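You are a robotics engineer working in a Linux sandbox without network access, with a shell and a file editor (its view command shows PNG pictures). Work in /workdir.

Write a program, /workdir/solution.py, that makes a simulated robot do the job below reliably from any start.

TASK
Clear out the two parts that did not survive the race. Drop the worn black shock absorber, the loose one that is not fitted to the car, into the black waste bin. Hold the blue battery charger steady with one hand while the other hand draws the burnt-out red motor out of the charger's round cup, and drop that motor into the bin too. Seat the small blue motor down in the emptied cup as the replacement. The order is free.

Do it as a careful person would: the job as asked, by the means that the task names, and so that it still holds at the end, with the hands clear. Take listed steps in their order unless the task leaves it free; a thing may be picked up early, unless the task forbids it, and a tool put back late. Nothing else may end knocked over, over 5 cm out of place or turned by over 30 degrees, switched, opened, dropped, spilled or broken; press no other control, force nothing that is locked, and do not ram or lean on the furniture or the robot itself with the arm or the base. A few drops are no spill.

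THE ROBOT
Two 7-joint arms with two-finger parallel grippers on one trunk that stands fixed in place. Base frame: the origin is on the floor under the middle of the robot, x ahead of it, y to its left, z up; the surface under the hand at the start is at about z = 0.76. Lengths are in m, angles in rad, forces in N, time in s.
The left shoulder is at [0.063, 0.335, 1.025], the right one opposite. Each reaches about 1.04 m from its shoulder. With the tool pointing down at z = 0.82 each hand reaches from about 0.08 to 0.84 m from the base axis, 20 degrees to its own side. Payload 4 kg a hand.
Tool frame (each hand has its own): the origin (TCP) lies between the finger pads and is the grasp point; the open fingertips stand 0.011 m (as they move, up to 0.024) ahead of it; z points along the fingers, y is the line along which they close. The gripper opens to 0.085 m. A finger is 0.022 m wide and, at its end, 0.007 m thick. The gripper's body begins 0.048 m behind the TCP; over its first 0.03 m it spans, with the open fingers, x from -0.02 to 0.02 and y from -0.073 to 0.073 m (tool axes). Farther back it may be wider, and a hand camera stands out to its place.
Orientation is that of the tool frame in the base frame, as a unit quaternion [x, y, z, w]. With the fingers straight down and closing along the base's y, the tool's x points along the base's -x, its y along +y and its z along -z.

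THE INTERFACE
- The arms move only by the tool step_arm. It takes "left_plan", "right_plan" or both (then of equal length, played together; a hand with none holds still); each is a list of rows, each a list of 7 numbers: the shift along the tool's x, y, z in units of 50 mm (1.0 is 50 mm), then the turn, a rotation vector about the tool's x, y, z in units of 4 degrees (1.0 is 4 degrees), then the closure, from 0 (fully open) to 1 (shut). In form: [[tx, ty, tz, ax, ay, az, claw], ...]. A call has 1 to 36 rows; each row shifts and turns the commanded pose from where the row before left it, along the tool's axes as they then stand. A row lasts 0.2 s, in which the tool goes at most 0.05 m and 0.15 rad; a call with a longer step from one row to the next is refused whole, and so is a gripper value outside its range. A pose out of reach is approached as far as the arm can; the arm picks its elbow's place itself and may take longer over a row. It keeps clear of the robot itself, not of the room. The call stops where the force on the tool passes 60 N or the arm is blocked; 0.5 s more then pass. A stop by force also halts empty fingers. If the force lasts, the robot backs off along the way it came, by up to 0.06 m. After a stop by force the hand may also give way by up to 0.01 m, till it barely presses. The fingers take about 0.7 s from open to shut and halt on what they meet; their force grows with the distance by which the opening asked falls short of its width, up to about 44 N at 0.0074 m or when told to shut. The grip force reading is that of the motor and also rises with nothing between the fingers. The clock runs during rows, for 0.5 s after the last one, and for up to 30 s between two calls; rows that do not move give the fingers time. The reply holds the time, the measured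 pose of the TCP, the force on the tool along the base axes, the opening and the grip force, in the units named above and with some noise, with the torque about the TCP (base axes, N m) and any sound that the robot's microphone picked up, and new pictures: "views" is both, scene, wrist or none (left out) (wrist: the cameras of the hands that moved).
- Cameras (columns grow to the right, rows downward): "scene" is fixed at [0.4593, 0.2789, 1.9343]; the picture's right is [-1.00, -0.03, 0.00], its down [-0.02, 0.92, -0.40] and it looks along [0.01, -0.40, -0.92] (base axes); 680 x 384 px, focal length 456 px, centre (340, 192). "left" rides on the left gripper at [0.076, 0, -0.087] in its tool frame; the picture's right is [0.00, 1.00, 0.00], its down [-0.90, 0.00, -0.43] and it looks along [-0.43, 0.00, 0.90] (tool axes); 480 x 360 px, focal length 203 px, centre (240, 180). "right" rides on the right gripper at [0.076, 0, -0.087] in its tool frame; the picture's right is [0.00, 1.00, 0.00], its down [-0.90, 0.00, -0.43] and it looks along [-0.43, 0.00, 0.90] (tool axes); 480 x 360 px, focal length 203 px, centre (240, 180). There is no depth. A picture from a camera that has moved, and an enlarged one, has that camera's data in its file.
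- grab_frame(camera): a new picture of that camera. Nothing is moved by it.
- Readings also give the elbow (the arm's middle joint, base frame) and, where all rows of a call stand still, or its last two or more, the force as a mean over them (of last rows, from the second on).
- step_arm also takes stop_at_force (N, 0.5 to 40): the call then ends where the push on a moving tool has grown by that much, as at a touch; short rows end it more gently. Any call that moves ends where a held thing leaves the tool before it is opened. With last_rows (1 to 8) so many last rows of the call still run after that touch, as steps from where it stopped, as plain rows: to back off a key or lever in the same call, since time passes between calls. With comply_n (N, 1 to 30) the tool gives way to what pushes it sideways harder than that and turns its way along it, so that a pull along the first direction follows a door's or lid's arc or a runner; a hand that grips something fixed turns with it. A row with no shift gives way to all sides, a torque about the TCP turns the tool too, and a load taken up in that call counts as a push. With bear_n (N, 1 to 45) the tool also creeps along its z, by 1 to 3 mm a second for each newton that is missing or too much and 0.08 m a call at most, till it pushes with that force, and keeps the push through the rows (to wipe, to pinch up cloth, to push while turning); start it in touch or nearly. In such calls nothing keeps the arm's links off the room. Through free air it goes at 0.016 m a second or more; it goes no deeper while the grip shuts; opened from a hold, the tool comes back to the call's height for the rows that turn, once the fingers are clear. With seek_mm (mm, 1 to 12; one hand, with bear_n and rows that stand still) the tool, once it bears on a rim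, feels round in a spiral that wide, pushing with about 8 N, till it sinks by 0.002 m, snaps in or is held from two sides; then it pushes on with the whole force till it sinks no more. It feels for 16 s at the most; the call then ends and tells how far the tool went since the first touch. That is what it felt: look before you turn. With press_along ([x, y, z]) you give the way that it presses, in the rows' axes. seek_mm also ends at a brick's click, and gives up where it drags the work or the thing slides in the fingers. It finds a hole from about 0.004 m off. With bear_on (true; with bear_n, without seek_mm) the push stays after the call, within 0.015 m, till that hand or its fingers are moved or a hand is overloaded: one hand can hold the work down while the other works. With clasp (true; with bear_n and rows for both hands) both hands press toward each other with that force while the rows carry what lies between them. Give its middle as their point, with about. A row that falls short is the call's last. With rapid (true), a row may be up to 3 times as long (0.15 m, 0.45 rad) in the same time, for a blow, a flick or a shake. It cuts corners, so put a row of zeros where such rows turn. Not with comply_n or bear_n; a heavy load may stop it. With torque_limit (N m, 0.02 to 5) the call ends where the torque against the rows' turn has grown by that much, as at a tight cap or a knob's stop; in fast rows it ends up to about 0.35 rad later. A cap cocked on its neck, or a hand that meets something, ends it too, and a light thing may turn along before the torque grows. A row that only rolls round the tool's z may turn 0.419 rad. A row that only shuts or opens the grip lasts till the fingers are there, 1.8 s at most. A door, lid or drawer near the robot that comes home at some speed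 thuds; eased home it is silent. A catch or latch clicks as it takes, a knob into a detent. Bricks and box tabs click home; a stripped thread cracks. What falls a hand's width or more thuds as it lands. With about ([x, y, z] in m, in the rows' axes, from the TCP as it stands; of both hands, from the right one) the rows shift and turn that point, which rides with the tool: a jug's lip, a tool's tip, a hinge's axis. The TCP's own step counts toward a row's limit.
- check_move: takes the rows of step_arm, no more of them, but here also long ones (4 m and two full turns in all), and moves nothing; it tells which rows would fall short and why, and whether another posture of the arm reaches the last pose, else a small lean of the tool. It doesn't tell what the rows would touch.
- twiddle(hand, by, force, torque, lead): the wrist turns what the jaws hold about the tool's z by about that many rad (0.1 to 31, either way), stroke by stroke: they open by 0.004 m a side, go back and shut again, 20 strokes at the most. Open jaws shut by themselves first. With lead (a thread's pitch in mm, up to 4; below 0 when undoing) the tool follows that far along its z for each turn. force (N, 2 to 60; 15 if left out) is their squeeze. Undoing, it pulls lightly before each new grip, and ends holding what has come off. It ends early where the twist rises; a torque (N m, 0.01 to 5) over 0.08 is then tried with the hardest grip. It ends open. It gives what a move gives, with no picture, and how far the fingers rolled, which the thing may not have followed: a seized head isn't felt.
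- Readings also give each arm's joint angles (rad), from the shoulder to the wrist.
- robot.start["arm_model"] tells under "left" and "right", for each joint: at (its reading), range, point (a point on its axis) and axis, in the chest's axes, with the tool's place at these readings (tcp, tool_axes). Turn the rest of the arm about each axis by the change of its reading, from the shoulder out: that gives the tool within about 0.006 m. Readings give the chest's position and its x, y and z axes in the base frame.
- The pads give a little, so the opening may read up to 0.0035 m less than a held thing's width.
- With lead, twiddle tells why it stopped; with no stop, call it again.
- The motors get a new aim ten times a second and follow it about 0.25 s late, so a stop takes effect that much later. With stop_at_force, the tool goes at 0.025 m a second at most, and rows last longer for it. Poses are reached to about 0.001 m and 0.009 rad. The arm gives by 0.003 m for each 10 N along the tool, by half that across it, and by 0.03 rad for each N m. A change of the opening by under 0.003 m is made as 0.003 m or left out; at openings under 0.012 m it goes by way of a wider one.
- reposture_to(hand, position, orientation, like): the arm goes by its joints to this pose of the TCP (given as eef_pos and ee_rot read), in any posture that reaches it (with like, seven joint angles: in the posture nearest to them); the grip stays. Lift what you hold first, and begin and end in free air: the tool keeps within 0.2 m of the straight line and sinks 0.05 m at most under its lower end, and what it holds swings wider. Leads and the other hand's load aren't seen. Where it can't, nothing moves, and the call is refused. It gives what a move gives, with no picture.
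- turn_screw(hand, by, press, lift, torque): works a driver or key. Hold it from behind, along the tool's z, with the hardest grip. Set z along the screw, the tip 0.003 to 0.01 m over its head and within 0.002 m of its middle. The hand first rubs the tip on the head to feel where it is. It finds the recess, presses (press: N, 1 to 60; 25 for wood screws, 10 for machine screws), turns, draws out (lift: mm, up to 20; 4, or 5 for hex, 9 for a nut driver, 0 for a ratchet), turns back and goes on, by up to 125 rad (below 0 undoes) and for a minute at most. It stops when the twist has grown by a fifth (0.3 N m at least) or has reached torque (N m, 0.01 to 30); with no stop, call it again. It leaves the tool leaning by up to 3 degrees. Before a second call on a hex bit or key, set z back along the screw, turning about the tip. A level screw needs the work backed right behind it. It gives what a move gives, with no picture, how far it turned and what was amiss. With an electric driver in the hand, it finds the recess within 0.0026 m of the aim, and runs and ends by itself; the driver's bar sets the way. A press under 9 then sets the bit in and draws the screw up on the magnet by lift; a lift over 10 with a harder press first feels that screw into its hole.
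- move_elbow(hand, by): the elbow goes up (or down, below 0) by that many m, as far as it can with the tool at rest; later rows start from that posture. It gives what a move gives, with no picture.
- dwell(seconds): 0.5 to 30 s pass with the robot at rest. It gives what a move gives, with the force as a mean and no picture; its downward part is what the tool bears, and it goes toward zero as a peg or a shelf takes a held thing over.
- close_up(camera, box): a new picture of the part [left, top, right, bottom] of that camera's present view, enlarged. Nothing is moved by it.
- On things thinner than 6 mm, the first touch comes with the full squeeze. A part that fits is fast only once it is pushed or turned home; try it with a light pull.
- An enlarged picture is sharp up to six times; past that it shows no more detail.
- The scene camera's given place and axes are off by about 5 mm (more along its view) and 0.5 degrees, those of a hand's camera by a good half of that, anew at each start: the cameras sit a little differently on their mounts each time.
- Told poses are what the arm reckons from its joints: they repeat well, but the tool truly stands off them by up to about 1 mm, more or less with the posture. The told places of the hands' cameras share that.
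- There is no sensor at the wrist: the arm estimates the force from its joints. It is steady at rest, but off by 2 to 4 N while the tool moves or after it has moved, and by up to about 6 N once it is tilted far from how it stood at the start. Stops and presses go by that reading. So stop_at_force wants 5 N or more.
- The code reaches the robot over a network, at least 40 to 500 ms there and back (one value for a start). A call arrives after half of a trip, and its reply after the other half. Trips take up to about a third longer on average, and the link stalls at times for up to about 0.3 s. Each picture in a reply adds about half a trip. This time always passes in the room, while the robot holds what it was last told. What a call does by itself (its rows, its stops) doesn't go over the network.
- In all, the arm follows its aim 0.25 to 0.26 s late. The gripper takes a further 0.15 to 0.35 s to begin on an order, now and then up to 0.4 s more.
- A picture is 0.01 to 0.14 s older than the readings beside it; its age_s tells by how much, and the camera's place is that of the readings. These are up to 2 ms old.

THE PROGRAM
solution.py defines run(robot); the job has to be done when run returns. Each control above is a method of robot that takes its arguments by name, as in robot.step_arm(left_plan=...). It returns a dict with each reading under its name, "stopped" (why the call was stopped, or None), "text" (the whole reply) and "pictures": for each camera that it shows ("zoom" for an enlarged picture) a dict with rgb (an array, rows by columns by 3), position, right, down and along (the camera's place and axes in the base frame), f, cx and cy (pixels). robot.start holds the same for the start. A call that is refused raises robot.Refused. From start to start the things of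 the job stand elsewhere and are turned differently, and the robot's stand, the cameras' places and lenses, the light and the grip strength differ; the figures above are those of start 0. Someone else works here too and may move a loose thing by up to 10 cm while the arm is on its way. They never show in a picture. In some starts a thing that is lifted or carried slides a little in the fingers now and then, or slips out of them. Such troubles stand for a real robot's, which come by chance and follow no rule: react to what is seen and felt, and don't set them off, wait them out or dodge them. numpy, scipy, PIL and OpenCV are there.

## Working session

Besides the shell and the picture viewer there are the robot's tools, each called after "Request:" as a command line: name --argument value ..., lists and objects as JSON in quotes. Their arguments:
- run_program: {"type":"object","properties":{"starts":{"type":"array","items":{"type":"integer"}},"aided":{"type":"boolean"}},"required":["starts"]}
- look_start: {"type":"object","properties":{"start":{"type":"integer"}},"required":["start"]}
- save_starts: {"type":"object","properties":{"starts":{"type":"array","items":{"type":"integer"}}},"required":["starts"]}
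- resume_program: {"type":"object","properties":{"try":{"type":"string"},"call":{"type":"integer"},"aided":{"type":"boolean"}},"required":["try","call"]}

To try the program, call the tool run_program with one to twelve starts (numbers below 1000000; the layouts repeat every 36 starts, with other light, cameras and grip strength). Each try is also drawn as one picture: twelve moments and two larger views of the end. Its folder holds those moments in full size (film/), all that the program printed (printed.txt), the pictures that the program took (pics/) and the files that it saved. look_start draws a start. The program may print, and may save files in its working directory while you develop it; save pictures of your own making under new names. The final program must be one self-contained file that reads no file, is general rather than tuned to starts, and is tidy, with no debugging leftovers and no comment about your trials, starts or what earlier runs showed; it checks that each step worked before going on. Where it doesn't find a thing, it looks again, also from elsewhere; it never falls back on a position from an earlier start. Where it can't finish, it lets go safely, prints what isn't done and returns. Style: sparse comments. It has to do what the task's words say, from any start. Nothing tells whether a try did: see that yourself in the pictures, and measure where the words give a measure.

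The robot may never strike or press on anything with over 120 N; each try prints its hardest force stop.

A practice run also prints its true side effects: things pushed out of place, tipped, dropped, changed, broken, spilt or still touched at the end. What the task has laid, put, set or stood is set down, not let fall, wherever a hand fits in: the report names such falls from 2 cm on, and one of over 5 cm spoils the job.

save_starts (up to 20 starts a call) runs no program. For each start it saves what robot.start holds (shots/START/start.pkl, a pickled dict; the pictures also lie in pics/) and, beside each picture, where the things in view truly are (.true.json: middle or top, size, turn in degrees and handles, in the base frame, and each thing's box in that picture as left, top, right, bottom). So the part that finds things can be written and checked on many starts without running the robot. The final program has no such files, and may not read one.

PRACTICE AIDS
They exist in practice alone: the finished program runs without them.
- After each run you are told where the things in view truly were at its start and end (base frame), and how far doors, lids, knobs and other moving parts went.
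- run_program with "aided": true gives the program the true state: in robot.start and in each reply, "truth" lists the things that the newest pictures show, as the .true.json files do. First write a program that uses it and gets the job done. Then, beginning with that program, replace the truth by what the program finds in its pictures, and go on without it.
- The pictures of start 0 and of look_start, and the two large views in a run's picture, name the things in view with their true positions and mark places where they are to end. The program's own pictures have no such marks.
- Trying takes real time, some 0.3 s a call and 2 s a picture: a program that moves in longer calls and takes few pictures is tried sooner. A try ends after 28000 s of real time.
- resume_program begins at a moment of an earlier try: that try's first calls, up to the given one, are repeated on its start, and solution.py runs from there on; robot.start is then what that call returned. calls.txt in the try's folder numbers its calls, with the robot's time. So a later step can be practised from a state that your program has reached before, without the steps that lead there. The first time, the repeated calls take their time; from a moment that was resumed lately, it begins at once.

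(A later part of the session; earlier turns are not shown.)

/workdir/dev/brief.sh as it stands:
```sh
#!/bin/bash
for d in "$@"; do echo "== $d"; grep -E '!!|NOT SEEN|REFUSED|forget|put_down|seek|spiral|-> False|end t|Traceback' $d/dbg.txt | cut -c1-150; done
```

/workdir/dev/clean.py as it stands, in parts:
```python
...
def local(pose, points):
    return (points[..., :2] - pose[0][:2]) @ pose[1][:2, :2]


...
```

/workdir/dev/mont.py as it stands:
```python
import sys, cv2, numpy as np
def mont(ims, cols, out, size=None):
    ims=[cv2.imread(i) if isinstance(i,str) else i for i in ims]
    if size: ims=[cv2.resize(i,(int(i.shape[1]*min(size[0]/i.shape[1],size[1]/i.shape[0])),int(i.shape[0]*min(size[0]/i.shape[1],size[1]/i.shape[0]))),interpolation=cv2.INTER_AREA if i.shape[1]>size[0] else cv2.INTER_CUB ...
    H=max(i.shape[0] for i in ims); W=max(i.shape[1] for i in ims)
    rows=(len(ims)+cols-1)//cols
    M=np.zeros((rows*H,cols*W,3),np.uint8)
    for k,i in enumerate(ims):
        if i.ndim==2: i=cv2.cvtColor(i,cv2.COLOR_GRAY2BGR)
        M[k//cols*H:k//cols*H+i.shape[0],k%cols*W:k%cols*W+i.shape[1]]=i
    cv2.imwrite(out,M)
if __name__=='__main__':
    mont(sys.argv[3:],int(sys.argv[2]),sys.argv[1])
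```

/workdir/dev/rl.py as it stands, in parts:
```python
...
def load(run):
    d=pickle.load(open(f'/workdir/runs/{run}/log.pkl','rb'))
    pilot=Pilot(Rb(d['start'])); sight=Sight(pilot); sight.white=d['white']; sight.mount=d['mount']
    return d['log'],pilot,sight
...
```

Request:
run_program --starts '[53,24,25,26,28,30,31,32,33,35]' --aided true

```text
start 53: the program ran to its end; ended at 217 s after 119 calls; force stops 0; side effects: none; picture: runs/018_start53/film.png
truly, at the start (base frame, m): shock absorber middle [0.516, 0.128, 0.781], turned 90.0 degrees; waste bin middle [0.957, 0.159, 0.895], turned -30.0 degrees; battery charger middle [0.7, -0.08, 0.79], turned 90.0 degrees; electric motor middle [0.722, -0.025, 0.829], turned 90.0 degrees; electric motor middle [0.369, -0.178, 0.8], turned -167.0 degrees; charger motor cup top [0.722, -0.025, 0.802], turned 90.0 degrees; upper washers drawer middle [0.42, -0.269, 1.008], slid to 0.0 (shut 0.0, open 0.125); upper wheel nuts drawer middle [0.42, -0.366, 1.008], slid to 0.0 (shut 0.0, open 0.125); lower washers drawer middle [0.42, -0.269, 0.935], slid to 0.0 (shut 0.0, open 0.125); lower wheel nuts drawer middle [0.42, -0.366, 0.935], slid to 0.0 (shut 0.0, open 0.125); drive pins drawer middle [0.42, -0.463, 1.008], slid to 0.0 (shut 0.0, open 0.125); upper bearings drawer middle [0.42, -0.269, 0.862], slid to 0.0 (shut 0.0, open 0.125); hex driver middle [0.373, 0.083, 0.849], turned 85.0 degrees; hex driver middle [0.371, 0.062, 0.849], turned 85.0 degrees; hex driver middle [0.37, 0.042, 0.849], turned 85.0 degrees; hex driver middle [0.363, -0.039, 0.849], turned 85.0 degrees
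truly, at the end (base frame, m): shock absorber middle [0.996, 0.146, 0.772], turned 138.0 degrees; waste bin middle [0.956, 0.159, 0.895], turned -30.0 degrees; battery charger middle [0.7, -0.08, 0.79], turned 90.0 degrees; electric motor middle [0.988, 0.11, 0.782], turned -34.0 degrees; electric motor middle [0.722, -0.026, 0.829], turned -69.0 degrees; charger motor cup top [0.722, -0.025, 0.802], turned 90.0 degrees; upper wheel nuts drawer middle [0.42, -0.366, 1.008], slid to 0.0 (shut 0.0, open 0.125); upper washers drawer middle [0.42, -0.269, 1.008], slid to 0.0 (shut 0.0, open 0.125); drive pins drawer middle [0.42, -0.463, 1.008], slid to 0.0 (shut 0.0, open 0.125); lower wheel nuts drawer middle [0.42, -0.366, 0.935], slid to 0.0 (shut 0.0, open 0.125); upper screws drawer middle [0.42, -0.56, 1.008], slid to 0.0 (shut 0.0, open 0.125); lower washers drawer middle [0.42, -0.269, 0.935], slid to 0.0 (shut 0.0, open 0.125); shocks drawer middle [0.42, -0.463, 0.935], slid to 0.0 (shut 0.0, open 0.125)
truly, parts that move: upper washers drawer slides from 0 (shut) to 125 (open) mm: 0 at the start, 0 to 0 on the way, 0 at the end; upper wheel nuts drawer slides from 0 (shut) to 125 (open) mm: 0 at the start, 0 to 0 on the way, 0 at the end; lower washers drawer slides from 0 (shut) to 125 (open) mm: 0 at the start, 0 to 0 on the way, 0 at the end; lower wheel nuts drawer slides from 0 (shut) to 125 (open) mm: 0 at the start, 0 to 0 on the way, 0 at the end; drive pins drawer slides from 0 (shut) to 125 (open) mm: 0 at the start, 0 to 0 on the way, 0 at the end; upper bearings drawer slides from 0 (shut) to 125 (open) mm: 0 at the start, 0 to 0 on the way, 0 at the end; motor shaft turns from 0 (shut) to 360 (open) degrees: 0 at the start, -2.5 to 0 on the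 way, -0 at the end; rear right car wheel turns from 0 (shut) to 360 (open) degrees: -0 at the start, -0 to -0 on the way, -0 at the end
Done: the shock absorber and the red motor are in the bin, and the blue motor is in the cup.

start 24: the program ran to its end; ended at 169 s after 93 calls; force stops 0; side effects: none; picture: runs/018_start24/film.png
truly, at the start (base frame, m): shock absorber middle [0.834, -0.078, 0.781], turned -90.0 degrees; waste bin middle [0.34, -0.255, 0.895], turned 80.0 degrees; battery charger middle [0.45, 0.149, 0.79], turned -157.0 degrees; electric motor middle [0.391, 0.147, 0.829], turned -157.0 degrees; electric motor middle [0.789, 0.151, 0.8], turned -26.0 degrees; charger motor cup top [0.391, 0.147, 0.802], turned -157.0 degrees; charger start key middle [0.424, 0.197, 0.802], slid to -0.0 (shut 0.0, open 0.002); charger mode dial middle [0.47, 0.216, 0.81], turned to 0.0 degrees (shut 0.0, open 120.0); kitchen scale middle [0.32, -0.55, 0.769], turned -90.0 degrees
truly, at the end (base frame, m): waste bin middle [0.339, -0.256, 0.895], turned 80.0 degrees; battery charger middle [0.45, 0.149, 0.79], turned -157.0 degrees; electric motor middle [0.392, 0.148, 0.829], turned -101.0 degrees; charger motor cup top [0.391, 0.147, 0.802], turned -157.0 degrees; drive pins drawer middle [0.93, 0.513, 1.008], slid to 0.0 (shut 0.0, open 0.125); upper wheel nuts drawer middle [0.93, 0.416, 1.008], slid to 0.0 (shut 0.0, open 0.125); front right car wheel middle [0.656, -0.177, 0.793], turned to -0.0 degrees (shut 0.0, open 360.0); front suspension arm middle [0.651, -0.212, 0.782], turned to -0.0 degrees (shut 0.0, open 6.0); shocks drawer middle [0.93, 0.513, 0.935], slid to 0.0 (shut 0.0, open 0.125); lower screws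 drawer middle [0.93, 0.61, 0.935], slid to 0.0 (shut 0.0, open 0.125); upper washers drawer middle [0.93, 0.319, 1.008], slid to 0.0 (shut 0.0, open 0.125); pit towel middle [0.65, 0.578, 0.761], its own corners [[0.532, 0.668, 0.763], [0.527, 0.499, 0.761], [0.764, 0.493, 0.761], [0.768, 0.662, 0.761]], 100% lying open; lower wheel nuts drawer middle [0.93, 0.416, 0.935], slid to 0.0 (shut 0.0, open 0.125); front suspension arm middle [0.645, -0.291, 0.782], turned to -0.0 degrees (shut 0.0, open 6.0); sponge middle [0.59, 0.38, 0.776]
truly, parts that move: charger start key slides from 0 (shut) to 2 (open) mm: -0 at the start, -0 to -0 on the way, -0 at the end; charger mode dial turns from 0 (shut) to 120 (open) degrees: 0 at the start, 0 to 0 on the way, 0 at the end; motor shaft turns from 0 (shut) to 360 (open) degrees: -0 at the start, -0 to 3.1 on the way, 3.1 at the end; front left car wheel turns from 0 (shut) to 360 (open) degrees: -0 at the start, -0 to -0 on the way, -0 at the end; left steering hub turns from -18 (shut) to 18 (open) degrees: -0 at the start, -0 to -0 on the way, -0 at the end; front suspension arm turns from 0 (shut) to 6 (open) degrees: -0 at the start, -0 to -0 on the way, -0 at the end; front suspension arm turns from 0 (shut) to 6 (open) degrees: -0 at the start, -0 to -0 on the way, -0 at the end; front right car wheel turns from 0 (shut) to 360 (open) degrees: -0 at the start, -0 to -0 on the way, -0 at the end
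Done: the shock absorber and the red motor are in the bin, and the blue motor is in the cup.

start 25: the program ran to its end; ended at 161 s after 91 calls; force stops 0; side effects: none; picture: runs/018_start25/film.png
truly, at the start (base frame, m): shock absorber middle [0.834, -0.078, 0.781], turned -90.0 degrees; waste bin middle [0.3, -0.217, 0.895], turned -152.0 degrees; battery charger middle [0.603, 0.134, 0.79], turned -57.0 degrees; electric motor middle [0.615, 0.076, 0.829], turned -57.0 degrees; electric motor middle [0.778, 0.133, 0.8], turned -169.0 degrees; charger motor cup top [0.615, 0.076, 0.802], turned -57.0 degrees; charger mode dial middle [0.533, 0.142, 0.81], turned to 0.0 degrees (shut 0.0, open 120.0)
truly, at the end (base frame, m): waste bin middle [0.301, -0.219, 0.895], turned -151.0 degrees; battery charger middle [0.603, 0.134, 0.79], turned -57.0 degrees; electric motor middle [0.615, 0.078, 0.829], turned -174.0 degrees; charger motor cup top [0.615, 0.076, 0.802], turned -57.0 degrees; motor shaft middle [0.615, 0.078, 0.836], turned to 0.0 degrees (shut 0.0, open 360.0); charger mode dial middle [0.533, 0.142, 0.81], turned to 0.0 degrees (shut 0.0, open 120.0); charger start key middle [0.56, 0.1, 0.802], slid to -0.0 (shut 0.0, open 0.002); front right car wheel middle [0.656, -0.177, 0.793], turned to -0.0 degrees (shut 0.0, open 360.0); right steering hub middle [0.659, -0.193, 0.792], turned to -0.0 degrees (shut -18.0, open 18.0); aerial nut middle [0.753, -0.258, 0.823], turned -90.0 degrees; front suspension arm middle [0.651, -0.212, 0.782], turned to -0.0 degrees (shut 0.0, open 6.0); front suspension arm middle [0.645, -0.291, 0.782], turned to -0.0 degrees (shut 0.0, open 6.0); battery charger cord middle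 [0.745, 0.061, 0.79]; front left car wheel middle [0.644, -0.326, 0.793], turned to -0.0 degrees (shut 0.0, open 360.0)
truly, parts that move: charger mode dial turns from 0 (shut) to 120 (open) degrees: 0 at the start, 0 to 0 on the way, 0 at the end; motor shaft turns from 0 (shut) to 360 (open) degrees: -0 at the start, -2.6 to -0 on the way, 0 at the end; front suspension arm turns from 0 (shut) to 6 (open) degrees: -0 at the start, -0 to -0 on the way, -0 at the end; front suspension arm turns from 0 (shut) to 6 (open) degrees: -0 at the start, -0 to -0 on the way, -0 at the end; front right car wheel turns from 0 (shut) to 360 (open) degrees: -0 at the start, -0 to -0 on the way, -0 at the end; front left car wheel turns from 0 (shut) to 360 (open) degrees: -0 at the start, -0 to -0 on the way, -0 at the end; right steering hub turns from -18 (shut) to 18 (open) degrees: -0 at the start, -0 to -0 on the way, -0 at the end; left steering hub turns from -18 (shut) to 18 (open) degrees: -0 at the start, -0 to -0 on the way, -0 at the end
Done: the shock absorber and the red motor are in the bin, and the blue motor is in the cup.

start 26: the program ran to its end; ended at 166 s after 93 calls; force stops 0; side effects: none; picture: runs/018_start26/film.png
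truly, at the start (base frame, m): shock absorber middle [0.834, -0.028, 0.781], turned -90.0 degrees; waste bin middle [0.423, -0.206, 0.895], turned 95.0 degrees; battery charger middle [0.45, 0.201, 0.79], turned 126.0 degrees; electric motor middle [0.436, 0.258, 0.829], turned 126.0 degrees; electric motor middle [0.966, 0.23, 0.8], turned 64.0 degrees; charger motor cup top [0.436, 0.259, 0.802], turned 126.0 degrees; charger plug middle [0.35, 0.131, 0.78], turned -113.0 degrees
truly, at the end (base frame, m): waste bin middle [0.423, -0.206, 0.895], turned 95.0 degrees; battery charger middle [0.45, 0.201, 0.79], turned 126.0 degrees; electric motor middle [0.443, -0.213, 0.791], turned 125.0 degrees; electric motor middle [0.435, 0.259, 0.829], turned 129.0 degrees; charger motor cup top [0.436, 0.259, 0.802], turned 126.0 degrees; spray bottle trigger middle [0.835, -0.472, 0.985], turned to -0.0 degrees (shut 0.0, open 20.0); oil bottle cap middle [0.755, -0.48, 0.863], turned -90.0 degrees; charger mode dial middle [0.521, 0.196, 0.81], turned to 0.0 degrees (shut 0.0, open 120.0); motor shaft middle [0.435, 0.259, 0.836], turned to -0.0 degrees (shut 0.0, open 360.0); charger start key middle [0.492, 0.237, 0.802], slid to -0.0 (shut 0.0, open 0.002); measuring cup middle [0.67, -0.475, 0.79], turned -90.0 degrees; battery pack middle [0.575, -0.51, 0.771], turned -87.0 degrees; shock oil bottle middle [0.755, -0.48, 0.814], turned -90.0 degrees; battery pack middle [0.505, -0.52, 0.771], turned -94.0 degrees
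truly, parts that move: charger mode dial turns from 0 (shut) to 120 (open) degrees: 0 at the start, 0 to 0 on the way, 0 at the end; charger start key slides from 0 (shut) to 2 (open) mm: -0 at the start, -0 to -0 on the way, -0 at the end; upper washers drawer slides from 0 (shut) to 125 (open) mm: 0 at the start, 0 to 0 on the way, 0 at the end; front right car wheel turns from 0 (shut) to 360 (open) degrees: -0 at the start, -0 to -0 on the way, -0 at the end; right steering hub turns from -18 (shut) to 18 (open) degrees: -0 at the start, -0 to -0 on the way, -0 at the end; front suspension arm turns from 0 (shut) to 6 (open) degrees: -0 at the start, -0 to -0 on the way, -0 at the end; rear right car wheel turns from 0 (shut) to 360 (open) degrees: -0 at the start, -0 to -0 on the way, -0 at the end; rear suspension arm turns from 0 (shut) to 6 (open) degrees: -0 at the start, -0 to -0 on the way, -0 at the end
Done: the shock absorber and the red motor are in the bin, and the blue motor is in the cup.

start 28: the program ran to its end; ended at 234 s after 119 calls; force stops 0; side effects: none; picture: runs/018_start28/film.png
truly, at the start (base frame, m): shock absorber middle [0.834, -0.028, 0.781], turned -90.0 degrees; waste bin middle [0.396, -0.2, 0.895], turned 155.0 degrees; battery charger middle [0.524, 0.212, 0.79], turned 167.0 degrees; electric motor middle [0.475, 0.245, 0.829], turned 167.0 degrees; electric motor middle [0.866, 0.258, 0.8], turned 92.0 degrees; charger motor cup top [0.475, 0.245, 0.802], turned 167.0 degrees
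truly, at the end (base frame, m): waste bin middle [0.376, -0.216, 0.895], turned 155.0 degrees; battery charger middle [0.524, 0.212, 0.79], turned 168.0 degrees; electric motor middle [0.323, -0.192, 0.782], turned -155.0 degrees; electric motor middle [0.476, 0.244, 0.829], turned 131.0 degrees; motor shaft middle [0.476, 0.244, 0.836], turned to 0.0 degrees (shut 0.0, open 360.0); spray bottle trigger middle [0.835, -0.472, 0.985], turned to -0.0 degrees (shut 0.0, open 20.0); charger mode dial middle [0.58, 0.255, 0.81], turned to 0.0 degrees (shut 0.0, open 120.0); charger start key middle [0.531, 0.267, 0.802], slid to -0.0 (shut 0.0, open 0.002); charger plug middle [0.473, 0.08, 0.781], turned -90.0 degrees
truly, parts that move: charger mode dial turns from 0 (shut) to 120 (open) degrees: 0 at the start, 0 to 0 on the way, 0 at the end; lower washers drawer slides from 0 (shut) to 125 (open) mm: 0 at the start, 0 to 0 on the way, 0 at the end; upper washers drawer slides from 0 (shut) to 125 (open) mm: 0 at the start, 0 to 0 on the way, 0 at the end; upper bearings drawer slides from 0 (shut) to 125 (open) mm: 0 at the start, 0 to 0 on the way, 0 at the end; lower bearings drawer slides from 0 (shut) to 125 (open) mm: 0 at the start, 0 to 0 on the way, 0 at the end; motor shaft turns from 0 (shut) to 360 (open) degrees: -0 at the start, -0 to 8.4 on the way, 0 at the end; front right car wheel turns from 0 (shut) to 360 (open) degrees: -0 at the start, -0 to -0 on the way, -0 at the end; rear right car wheel turns from 0 (shut) to 360 (open) degrees: -0 at the start, -0 to -0 on the way, -0 at the end
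Done: the shock absorber and the red motor are in the bin, and the blue motor is in the cup.

start 30: the program ran to its end; ended at 164 s after 94 calls; force stops 0; side effects: none; picture: runs/018_start30/film.png
truly, at the start (base frame, m): shock absorber middle [0.834, -0.078, 0.781], turned -90.0 degrees; waste bin middle [0.397, -0.27, 0.895], turned 154.0 degrees; battery charger middle [0.47, 0.085, 0.79], turned 131.0 degrees; electric motor middle [0.45, 0.141, 0.829], turned 131.0 degrees; electric motor middle [0.779, 0.108, 0.8], turned -148.0 degrees; charger motor cup top [0.45, 0.141, 0.802], turned 131.0 degrees
truly, at the end (base frame, m): waste bin middle [0.397, -0.27, 0.895], turned 154.0 degrees; battery charger middle [0.47, 0.085, 0.79], turned 131.0 degrees; electric motor middle [0.366, -0.226, 0.782], turned -153.0 degrees; electric motor middle [0.451, 0.14, 0.829], turned 173.0 degrees; charger motor cup top [0.45, 0.141, 0.802], turned 131.0 degrees; upper washers drawer middle [0.93, 0.319, 1.008], slid to 0.0 (shut 0.0, open 0.125); upper wheel nuts drawer middle [0.93, 0.416, 1.008], slid to 0.0 (shut 0.0, open 0.125); spray bottle trigger middle [0.835, -0.522, 0.985], turned to -0.0 degrees (shut 0.0, open 20.0); drive pins drawer middle [0.93, 0.513, 1.008], slid to 0.0 (shut 0.0, open 0.125); lower washers drawer middle [0.93, 0.319, 0.935], slid to 0.0 (shut 0.0, open 0.125); lower wheel nuts drawer middle [0.93, 0.416, 0.935], slid to 0.0 (shut 0.0, open 0.125); sponge middle [0.59, 0.38, 0.776]; battery pack middle [0.668, 0.37, 0.771], turned -82.0 degrees; shocks drawer middle [0.93, 0.513, 0.935], slid to 0.0 (shut 0.0, open 0.125); motor shaft middle [0.451, 0.14, 0.836], turned to -0.0 degrees (shut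 0.0, open 360.0)
truly, parts that move: motor shaft turns from 0 (shut) to 360 (open) degrees: -0 at the start, -0 to -0 on the way, -0 at the end; rear right car wheel turns from 0 (shut) to 360 (open) degrees: -0 at the start, -0 to -0 on the way, -0 at the end; spur gear turns from 0 (shut) to 360 (open) degrees: -0 at the start, -0 to -0 on the way, -0 at the end; rear suspension arm turns from 0 (shut) to 6 (open) degrees: -0 at the start, -0 to -0 on the way, -0 at the end; charger mode dial turns from 0 (shut) to 120 (open) degrees: 0 at the start, 0 to 0 on the way, 0 at the end; charger start key slides from 0 (shut) to 2 (open) mm: -0 at the start, -0 to -0 on the way, -0 at the end; front right car wheel turns from 0 (shut) to 360 (open) degrees: -0 at the start, -0 to -0 on the way, -0 at the end; front suspension arm turns from 0 (shut) to 6 (open) degrees: -0 at the start, -0 to -0 on the way, -0 at the end
Done: the shock absorber and the red motor are in the bin, and the blue motor is in the cup.

start 31: the program ran to its end; ended at 305 s after 176 calls; force stops 0; side effects: none; picture: runs/018_start31/film.png
truly, at the start (base frame, m): shock absorber middle [0.834, -0.078, 0.781], turned -90.0 degrees; waste bin middle [0.324, -0.195, 0.895], turned 140.0 degrees; battery charger middle [0.519, 0.089, 0.79], turned -16.0 degrees; electric motor middle [0.566, 0.053, 0.829], turned -16.0 degrees; electric motor middle [0.792, 0.198, 0.8], turned 63.0 degrees; charger motor cup top [0.566, 0.053, 0.802], turned -16.0 degrees; charger mode dial middle [0.461, 0.049, 0.81], turned to 0.0 degrees (shut 0.0, open 120.0)
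truly, at the end (base frame, m): shock absorber middle [0.31, -0.16, 0.772], turned -106.0 degrees; waste bin middle [0.324, -0.195, 0.895], turned 140.0 degrees; electric motor middle [0.33, -0.245, 0.782], turned 10.0 degrees; kitchen scale middle [0.32, -0.55, 0.769], turned -90.0 degrees; battery pack middle [0.505, -0.57, 0.771], turned -94.0 degrees
truly, parts that move: charger mode dial turns from 0 (shut) to 120 (open) degrees: 0 at the start, 0 to 0 on the way, 0 at the end; lower washers drawer slides from 0 (shut) to 125 (open) mm: 0 at the start, 0 to 0 on the way, 0 at the end; upper washers drawer slides from 0 (shut) to 125 (open) mm: 0 at the start, 0 to 0 on the way, 0 at the end; upper bearings drawer slides from 0 (shut) to 125 (open) mm: 0 at the start, 0 to 0 on the way, 0 at the end; lower bearings drawer slides from 0 (shut) to 125 (open) mm: 0 at the start, 0 to 0 on the way, 0 at the end; motor shaft turns from 0 (shut) to 360 (open) degrees: 0 at the start, -0.5 to 0 on the way, -0.5 at the end; front right car wheel turns from 0 (shut) to 360 (open) degrees: -0 at the start, -0 to -0 on the way, -0 at the end; right steering hub turns from -18 (shut) to 18 (open) degrees: -0 at the start, -0 to -0 on the way, -0 at the end
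Done: the shock absorber and the red motor are in the bin, and the blue motor is in the cup.

start 32: the program ran to its end; ended at 205 s after 99 calls; force stops 0; side effects: none; picture: runs/018_start32/film.png
truly, at the start (base frame, m): shock absorber middle [0.834, -0.078, 0.781], turned -90.0 degrees; waste bin middle [0.345, -0.193, 0.895], turned -141.0 degrees; battery charger middle [0.483, 0.11, 0.79], turned -118.0 degrees; electric motor middle [0.438, 0.072, 0.829], turned -118.0 degrees; electric motor middle [0.902, 0.189, 0.8], turned -168.0 degrees; charger motor cup top [0.438, 0.072, 0.802], turned -118.0 degrees; charger mode dial middle [0.456, 0.175, 0.81], turned to 0.0 degrees (shut 0.0, open 120.0); charger start key middle [0.432, 0.131, 0.802], slid to -0.0 (shut 0.0, open 0.002)
truly, at the end (base frame, m): shock absorber middle [0.37, -0.147, 0.771], turned -99.0 degrees; waste bin middle [0.345, -0.193, 0.895], turned -141.0 degrees; battery charger middle [0.483, 0.11, 0.79], turned -118.0 degrees; electric motor middle [0.379, -0.222, 0.782], turned -112.0 degrees; electric motor middle [0.438, 0.072, 0.829], turned -158.0 degrees; charger motor cup top [0.438, 0.072, 0.802], turned -118.0 degrees; motor shaft middle [0.438, 0.072, 0.836], turned to 0.0 degrees (shut 0.0, open 360.0); charger mode dial middle [0.457, 0.175, 0.81], turned to 0.0 degrees (shut 0.0, open 120.0); charger start key middle [0.432, 0.131, 0.802], slid to -0.0 (shut 0.0, open 0.002); upper washers drawer middle [0.93, 0.319, 1.008], slid to 0.0 (shut 0.0, open 0.125)
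truly, parts that move: charger mode dial turns from 0 (shut) to 120 (open) degrees: 0 at the start, 0 to 0 on the way, 0 at the end; charger start key slides from 0 (shut) to 2 (open) mm: -0 at the start, -0 to -0 on the way, -0 at the end; motor shaft turns from 0 (shut) to 360 (open) degrees: 0 at the start, -0.2 to 0 on the way, 0 at the end; front right car wheel turns from 0 (shut) to 360 (open) degrees: -0 at the start, -0 to -0 on the way, -0 at the end; right steering hub turns from -18 (shut) to 18 (open) degrees: -0 at the start, -0 to -0 on the way, -0 at the end; front suspension arm turns from 0 (shut) to 6 (open) degrees: -0 at the start, -0 to -0 on the way, -0 at the end; front suspension arm turns from 0 (shut) to 6 (open) degrees: -0 at the start, -0 to -0 on the way, -0 at the end; front left car wheel turns from 0 (shut) to 360 (open) degrees: -0 at the start, -0 to -0 on the way, -0 at the end
Done: the shock absorber and the red motor are in the bin, and the blue motor is in the cup.

start 33: the program ran to its end; ended at 401 s after 207 calls; force stops 0; side effects: charger plug tipped; charger plug was pushed out of place; picture: runs/018_start33/film.png
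truly, at the start (base frame, m): shock absorber middle [0.834, -0.028, 0.781], turned -90.0 degrees; waste bin middle [0.314, -0.182, 0.895], turned 78.0 degrees; battery charger middle [0.532, 0.23, 0.79], turned -179.0 degrees; electric motor middle [0.477, 0.251, 0.829], turned -179.0 degrees; electric motor middle [0.775, 0.134, 0.8], turned -98.0 degrees; charger motor cup top [0.477, 0.251, 0.802], turned -179.0 degrees
truly, at the end (base frame, m): shock absorber middle [0.357, -0.187, 0.772], turned -161.0 degrees; waste bin middle [0.314, -0.182, 0.895], turned 78.0 degrees; battery charger middle [0.532, 0.23, 0.79], turned -179.0 degrees; electric motor middle [0.278, -0.212, 0.791], turned 161.0 degrees; electric motor middle [0.478, 0.251, 0.829], turned 107.0 degrees; charger motor cup top [0.477, 0.251, 0.802], turned -179.0 degrees; front right car wheel middle [0.656, -0.127, 0.793], turned to -0.0 degrees (shut 0.0, open 360.0); front suspension arm middle [0.651, -0.162, 0.782], turned to -0.0 degrees (shut 0.0, open 6.0); front left car wheel middle [0.644, -0.276, 0.793], turned to -0.0 degrees (shut 0.0, open 360.0); front suspension arm middle [0.645, -0.241, 0.782], turned to -0.0 degrees (shut 0.0, open 6.0); model car chassis middle [0.765, -0.204, 0.817], turned -90.0 degrees
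truly, parts that move: motor shaft turns from 0 (shut) to 360 (open) degrees: 0 at the start, -2 to 0 on the way, -2 at the end; front suspension arm turns from 0 (shut) to 6 (open) degrees: -0 at the start, -0 to -0 on the way, -0 at the end; front left car wheel turns from 0 (shut) to 360 (open) degrees: -0 at the start, -0 to -0 on the way, -0 at the end; front suspension arm turns from 0 (shut) to 6 (open) degrees: -0 at the start, -0 to -0 on the way, -0 at the end; left steering hub turns from -18 (shut) to 18 (open) degrees: -0 at the start, -0 to -0 on the way, -0 at the end; front right car wheel turns from 0 (shut) to 360 (open) degrees: -0 at the start, -0 to -0 on the way, -0 at the end; right steering hub turns from -18 (shut) to 18 (open) degrees: -0 at the start, -0 to -0 on the way, -0 at the end; kitchen scale tare button slides from 0 (shut) to 2 (open) mm: -0 at the start, -0 to -0 on the way, -0 at the end
Done: the shock absorber and the red motor are in the bin, and the blue motor is in the cup.

start 35: the program ran to its end; ended at 172 s after 93 calls; force stops 0; side effects: none; picture: runs/018_start35/film.png
truly, at the start (base frame, m): shock absorber middle [0.934, -0.078, 0.781], turned -90.0 degrees; waste bin middle [0.466, -0.209, 0.895], turned -72.0 degrees; battery charger middle [0.665, 0.076, 0.79], turned 8.0 degrees; electric motor middle [0.723, 0.062, 0.829], turned 8.0 degrees; electric motor middle [0.998, 0.159, 0.8], turned -22.0 degrees; charger motor cup top [0.723, 0.061, 0.802], turned 8.0 degrees
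truly, at the end (base frame, m): shock absorber middle [0.455, -0.158, 0.772], turned 45.0 degrees; waste bin middle [0.466, -0.21, 0.895], turned -72.0 degrees; battery charger middle [0.665, 0.075, 0.79], turned 7.0 degrees; electric motor middle [0.456, -0.276, 0.792], turned -4.0 degrees; electric motor middle [0.721, 0.059, 0.829], turned -27.0 degrees; motor shaft middle [0.721, 0.059, 0.836], turned to -0.0 degrees (shut 0.0, open 360.0); charger mode dial middle [0.627, 0.016, 0.81], turned to 0.0 degrees (shut 0.0, open 120.0); charger start key middle [0.677, 0.021, 0.802], slid to -0.0 (shut 0.0, open 0.002)
truly, parts that move: charger start key slides from 0 (shut) to 2 (open) mm: -0 at the start, -0 to -0 on the way, -0 at the end; motor shaft turns from 0 (shut) to 360 (open) degrees: -0 at the start, -0.1 to -0 on the way, -0 at the end; motor shaft turns from 0 (shut) to 360 (open) degrees: -0 at the start, -0 to -0 on the way, -0 at the end; motor shaft turns from 0 (shut) to 360 (open) degrees: 0 at the start, 0 to 0 on the way, 0 at the end; charger mode dial turns from 0 (shut) to 120 (open) degrees: 0 at the start, 0 to 0 on the way, 0 at the end; front right car wheel turns from 0 (shut) to 360 (open) degrees: -0 at the start, -0 to -0 on the way, -0 at the end; front suspension arm turns from 0 (shut) to 6 (open) degrees: -0 at the start, -0 to -0 on the way, -0 at the end; front left car wheel turns from 0 (shut) to 360 (open) degrees: -0 at the start, -0 to -0 on the way, -0 at the end
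Done: the shock absorber and the red motor are in the bin, and the blue motor is in the cup.
```

```bash
cd /workdir && dev/brief.sh runs/018*; cut -c1-150 runs/018_start33/dbg.txt | sed -n '/seat_blue/,$p'
```

```text
== runs/018_start24
end t 168.6 cpu 36
== runs/018_start25
end t 161.2 cpu 32
== runs/018_start26
end t 166.1 cpu 33
== runs/018_start28
 NOT SEEN blue pic5
   NOT SEEN blue pic31
    forget blue pic31
   !! Upset the blue motor was moved
end t 234.3 cpu 46
== runs/018_start30
end t 163.8 cpu 37
== runs/018_start31
 NOT SEEN blue pic4
   !! Upset the shock absorber slipped out of the fingers
  NOT SEEN shock pic15
  NOT SEEN shock pic16
   !! NoWay no hand can get at the shock absorber
   NOT SEEN shock pic26
    forget shock pic26
   !! Trouble the grip missed the shock absorber
   !! NoWay no hand can get at the shock absorber
end t 304.7 cpu 57
== runs/018_start32
   NOT SEEN blue pic23
    forget blue pic23
end t 204.8 cpu 38
== runs/018_start33
  !! Upset the red motor slipped out of the fingers
   !! Trouble the grip missed the charger
   !! Upset the blue motor slipped out of the fingers
   !! Upset the blue motor slipped out of the fingers
  forget charger pic51
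 !! Trouble the blue motor is not down in the cup
end t 400.5 cpu 90
== runs/018_start35
end t 171.9 cpu 27
== runs/018_start53
 NOT SEEN blue pic4
   !! Upset the blue motor slipped out of the fingers
end t 216.8 cpu 37
seat_blue  t=207
 pick_up blue t=207
  close_in blue t=207
   come_to l [0.773 0.132 0.822] az40 t20 w60 m2.4 t=207
   = blue pic37 [0.776 0.135 0.800] ax[0.00 0.00 1.00] err[0.8 1.3 0.0] true yaw-98 tilt0
   lumps 12 [0.492 0.338] [0.508 0.362] cords 73
   come_to l [0.773 0.133 0.822] az40 t20 w60 m2.5 t=219
  pinch l [0.773 0.133 0.822] az40 t20 w60 m2.5 t=226
   -> width 0.0357
 hover  t=236
  carry  t=236
   # step_arm 238.2 ['stopped in row 6 (left hand): the held thing left the tool; the commanded pose is now the measured one']
   !! Upset the blue motor slipped out of the fingers
seat_blue  t=243
 search blue t=243
  look_down_on [0.708 0.158 0.793] t=243
   -> left
  = blue pic42 [0.704 0.160 0.787] ax[0.00 0.00 1.00] err[0.2 0.9 0.0] true yaw-121 tilt0
  lumps 18 [0.492 0.330] [0.527 0.362] cords 81
 pick_up blue t=245
  close_in blue t=245
   come_to l [0.701 0.158 0.809] az30 t20 w60 m2.5 t=245
   = blue pic44 [0.667 0.113 0.787] ax[0.00 0.00 1.00] err[0.8 1.9 0.0] true yaw-120 tilt0
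   lumps 18 [0.492 0.330] [0.527 0.362] cords 81
   come_to l [0.664 0.111 0.809] az30 t20 w60 m2.6 t=258
   = blue pic46 [0.667 0.113 0.787] ax[0.00 0.00 1.00] err[0.8 1.8 0.0] true yaw-120 tilt0
   lumps 18 [0.492 0.330] [0.527 0.362] cords 82
   come_to l [0.664 0.111 0.809] az30 t20 w60 m2.6 t=266
  pinch l [0.664 0.111 0.809] az30 t20 w60 m2.6 t=272
   -> width 0.0357
 hover  t=282
  carry  t=282
   # step_arm 286.1 ['stopped in row 11 (left hand): the held thing left the tool; the commanded pose is now the measured one']
   !! Upset the blue motor slipped out of the fingers
seat_blue  t=290
 search blue t=290
  look_down_on [0.548 0.034 0.793] t=290
   -> left
  = blue pic51 [0.549 0.036 0.778] ax[-0.45 0.89 0.00] err[-0.0 2.1 0.0] true yaw-154 tilt90
  lumps 19 [0.492 0.078] [0.527 0.362] cords 101
 search charger t=294
  forget charger pic51
  look_down_on [0.536 0.226 0.793] t=294
   -> left
  = charger pic54 [0.533 0.231 0.800] yaw-179 err[1.0 1.0] true yaw-179 tilt0
  lumps 12 [0.491 0.335] [0.507 0.359] cords 83
 pick_up blue t=298
  close_in blue t=298
   come_to l [0.541 0.052 0.786] az-63 t35 w60 m1.3 t=298
   = blue pic56 [0.549 0.036 0.778] ax[-0.44 0.90 0.00] err[-0.0 2.0 0.0] true yaw-154 tilt90
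   lumps 12 [0.491 0.335] [0.507 0.359] cords 80
   come_to l [0.541 0.052 0.786] az-64 t35 w60 m1.4 t=314
  pinch l [0.541 0.052 0.786] az-64 t35 w60 m1.4 t=320
   -> width 0.0357
 hover  t=330
  carry  t=330
   -> [0.474 0.259 0.907] tilt 55
 lower_into_cup  t=340
  in_hand  t=340
   -> pic60 moved [1.5 0.1 4.3] [0.479 0.249 0.885] ax[0.00 0.01 1.00] err[1.9 -3.6 -0.5] true yaw107 tilt0
  = charger pic61 [0.534 0.229 0.800] yaw-179 err[2.1 -1.3] true yaw-179 tilt0
  # step_arm 345.0 ["stopped in row 5 (left hand): the force on the tool changed by as much as was asked; the commanded pose now lies on the row's lin
  -> True base [0.4783 0.2498 0.8016] F[-2.0 5.4 1.4]
 = blue pic61 [0.478 0.250 0.829] ax[0.00 0.00 1.00] err[1.3 -3.1 -57.4] true yaw107 tilt0
 = charger pic63 [0.535 0.227 0.800] yaw-179 err[3.4 -3.4] true yaw-179 tilt0
 = blue pic64 [0.485 0.234 0.827] ax[0.00 0.00 1.00] err[8.7 -18.7 -2.0] true yaw107 tilt0
 !! Trouble the blue motor is not down in the cup
seat_blue  t=348
 pick_up blue t=348
  close_in blue t=348
   come_to r [0.482 0.232 0.849] az50 t20 w60 m2.4 t=348
    park left t=358
   = blue pic66 [0.477 0.253 0.827] ax[0.00 0.00 1.00] err[0.5 0.3 -2.0] true yaw107 tilt0
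   lumps 8 [0.496 0.341] [0.504 0.365] cords 80
   come_to r [0.474 0.251 0.849] az50 t20 w60 m2.6 t=371
  pinch r [0.474 0.251 0.849] az50 t20 w60 m2.6 t=375
   -> width 0.0353
 hover  t=385
  carry  t=385
   -> [0.478 0.245 0.911] tilt 20
 lower_into_cup  t=387
  in_hand  t=387
   -> pic70 moved [0.5 0.6 -1.3] [0.481 0.247 0.890] ax[-0.00 0.00 1.00] err[0.6 -0.1 -0.1] true yaw107 tilt0
  = charger pic71 [0.533 0.230 0.800] yaw-179 err[1.0 -0.5] true yaw-179 tilt0
  # step_arm 392.8 ["stopped in row 5 (right hand): the force on the tool changed by as much as was asked; the commanded pose now lies on the row's li
  -> True base [0.4787 0.2511 0.8016] F[1.1 0.2 1.1]
 = blue pic71 [0.479 0.251 0.829] ax[-0.00 0.00 1.00] err[-1.3 4.2 -61.4] true yaw107 tilt0
 = charger pic73 [0.533 0.229 0.800] yaw-179 err[1.2 -0.6] true yaw-179 tilt0
 = blue pic74 [0.479 0.251 0.827] ax[0.00 0.00 1.00] err[0.8 -0.2 -2.0] true yaw107 tilt0
park right t=396
end t 400.5 cpu 90
```

View /workdir/runs/018_start33/film.png

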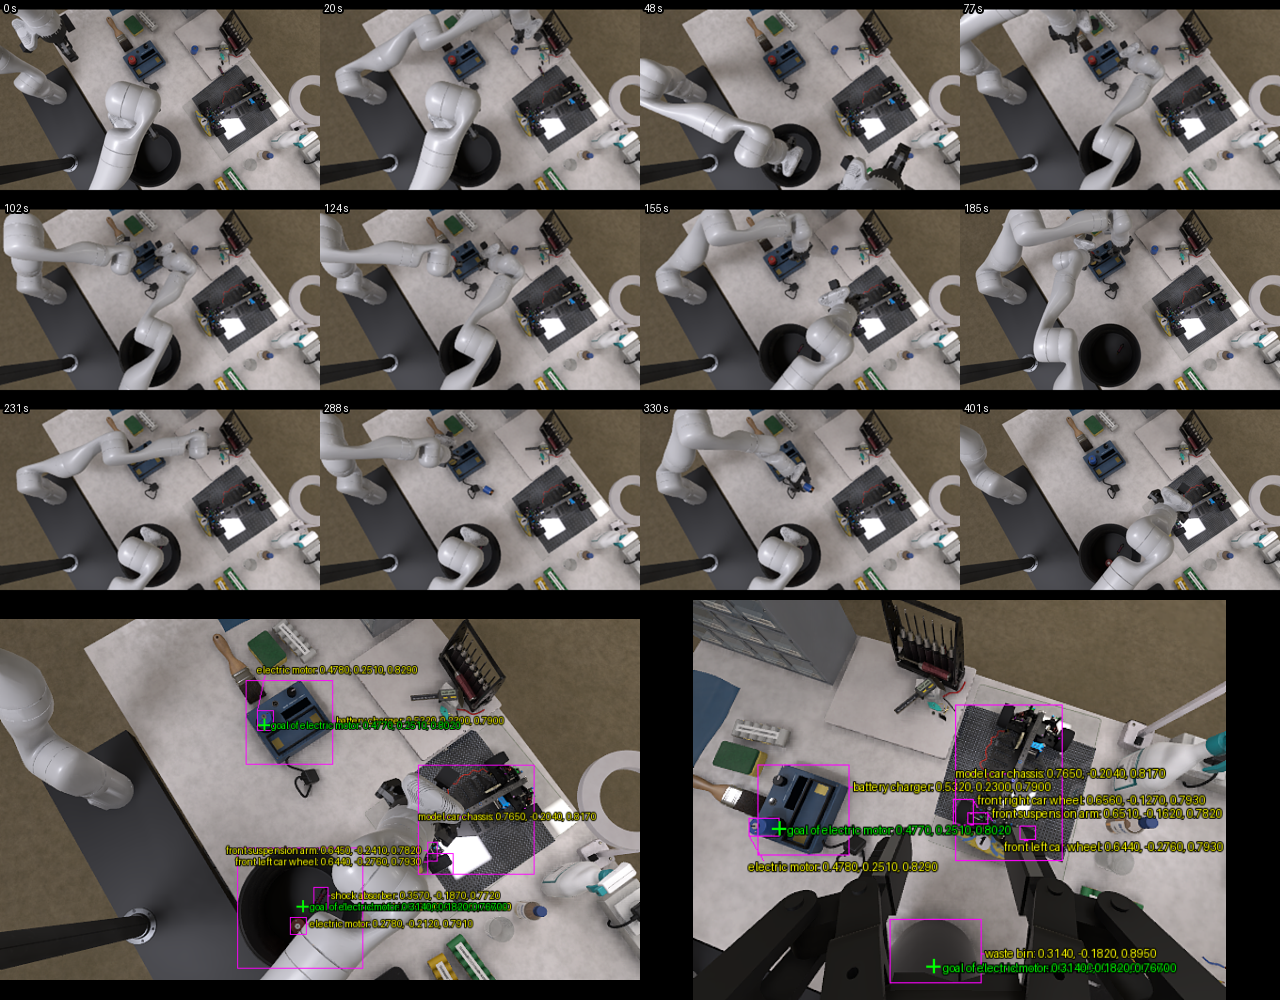

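```bash
cd /workdir && cat > dev/q6.py <<'E'
import sys,re,glob; sys.argv=sys.argv[:1]
exec(open('/workdir/dev/rl.py').read().split("if __name__")[0])
for run in sorted(glob.glob('/workdir/runs/01[01678]*')):
    L=pickle.load(open(run+'/log.pkl','rb'))['log']; seen=[]
    for l in L:
        for t in l['truth'] or []:
            if t['name']=='charger plug' and 'centre' in t:
                s=(tuple(t['centre']),t['yaw'],t['tilt'])
                if not seen or seen[-1][1]!=s: seen.append((l['n'],s)); size=t['size']
    ch=L[-1]['known']['charger']
    print(run[-7:],[(n,c,y,t) for n,(c,y,t) in seen][:4], np.round(local(ch,np.array(seen[0][1][0])),3) if seen else '', size if seen else '')
E
python dev/q6.py; python dev/rl.py 018_start33 1 2 3 41 45 50
```

```text
_start0 [(9, (0.626, -0.013, 0.781), -89.0, 2)] [-0.002  0.119] [0.036, 0.04, 0.043]
start11 [(4, (0.881, 0.051, 0.794), -87.0, 15)] [0.234 0.179] [0.036, 0.04, 0.043]
start12 [(4, (0.828, 0.1, 0.794), -92.0, 18), (8, (0.828, 0.1, 0.794), -91.0, 18)] [0.108 0.195] [0.036, 0.04, 0.043]
start13 [(4, (0.83, 0.005, 0.794), -87.0, 12), (14, (0.831, 0.005, 0.794), -87.0, 12)] [-0.088  0.228] [0.036, 0.04, 0.043]
start14 [(9, (0.559, -0.005, 0.781), -89.0, 1)] [0.119 0.094] [0.036, 0.04, 0.043]
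_start3 [(4, (0.83, -0.049, 0.794), -88.0, 15)] [0.044 0.267] [0.036, 0.04, 0.043]
_start4 [(4, (0.882, 0.048, 0.795), -88.0, 18)] [ 0.198 -0.011] [0.036, 0.04, 0.043]
start15 [(4, (0.832, 0.057, 0.794), -86.0, 13), (26, (0.831, 0.057, 0.794), -86.0, 13)] [0.261 0.193] [0.036, 0.04, 0.043]
start27 [(4, (0.869, 0.088, 0.796), -86.0, 41), (10, (0.865, 0.081, 0.793), -78.0, 61)] [-0.033 -0.167] [0.036, 0.04, 0.043]
start29 [(10, (0.566, 0.349, 0.781), -89.0, 1), (26, (0.566, 0.349, 0.781), -89.0, 0)] [0.01  0.129] [0.036, 0.04, 0.043]
start34 [(11, (0.486, -0.026, 0.781), -90.0, 2)] [0.002 0.127] [0.036, 0.04, 0.043]
_start6 [(4, (0.875, -0.006, 0.795), -92.0, 5), (16, (0.875, -0.006, 0.795), -91.0, 5)] [-0.047 -0.163] [0.036, 0.04, 0.043]
_start8 [(4, (0.52, -0.098, 0.794), 93.0, 18)] [0.209 0.115] [0.036, 0.04, 0.043]
start16 [(4, (0.828, 0.1, 0.794), -90.0, 19)] [0.08  0.177] [0.036, 0.04, 0.043]
start17 [(4, (0.522, 0.0, 0.794), 90.0, 19)] [0.081 0.179] [0.036, 0.04, 0.043]
start18 [(11, (0.516, -0.006, 0.781), -87.0, 3)] [0.028 0.139] [0.036, 0.04, 0.043]
start19 [(11, (0.402, 0.081, 0.781), -87.0, 0)] [0.012 0.135] [0.036, 0.04, 0.043]
start20 [(14, (0.479, -0.098, 0.781), -91.0, 4), (28, (0.479, -0.098, 0.781), -91.0, 5)] [0.036 0.143] [0.036, 0.04, 0.043]
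start21 [(4, (0.83, 0.152, 0.794), -88.0, 16)] [-0.085  0.175] [0.036, 0.04, 0.043]
start22 [(12, (0.474, 0.01, 0.781), -91.0, 0)] [0.111 0.112] [0.036, 0.04, 0.043]
start23 [(4, (0.88, 0.004, 0.794), -87.0, 12), (13, (0.887, -0.007, 0.794), -91.0, 7), (29, (0.886, -0.007, 0.794), -91.0, 7), (32, (0.884, -0.007, 0.795), -90.0, 2)] [-0.061  0.275] [0.036, 0.04, 0.043]
start24 [(14, (0.448, -0.008, 0.781), -90.0, 0)] [0.067 0.142] [0.036, 0.04, 0.043]
start25 [(4, (0.83, 0.048, 0.794), -87.0, 17), (18, (0.83, 0.048, 0.794), -87.0, 18)] [0.197 0.144] [0.036, 0.04, 0.043]
start26 [(1, (0.35, 0.131, 0.78), -113.0, 22)] [0.002 0.123] [0.036, 0.04, 0.043]
start28 [(15, (0.473, 0.08, 0.781), -90.0, 2)] [0.025 0.141] [0.036, 0.04, 0.043]
start30 [(14, (0.394, 0.004, 0.781), -89.0, 1)] [-0.01   0.111] [0.036, 0.04, 0.043]
start31 [(4, (0.828, 0.037, 0.796), -93.0, 19), (34, (0.823, 0.038, 0.794), -90.0, 11), (58, (0.85, 0.116, 0.795), -70.0, 2), (64, (0.85, 0.116, 0.795), -70.0, 3)] [0.311 0.035] [0.036, 0.04, 0.043]
start32 [(11, (0.528, -0.038, 0.779), -87.0, 32)] [0.111 0.109] [0.036, 0.04, 0.043]
start33 [(12, (0.497, 0.085, 0.781), -90.0, 2), (49, (0.493, 0.078, 0.776), -98.0, 45), (59, (0.493, 0.079, 0.776), -99.0, 45)] [0.038 0.144] [0.036, 0.04, 0.043]
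start35 [(4, (0.927, 0.047, 0.794), -90.0, 9), (29, (0.927, 0.047, 0.794), -89.0, 11)] [ 0.258 -0.061] [0.036, 0.04, 0.043]
start53 [(4, (0.522, 0.0, 0.794), 90.0, 19), (27, (0.511, -0.017, 0.793), 100.0, 20)] [0.082 0.177] [0.036, 0.04, 0.043]
```

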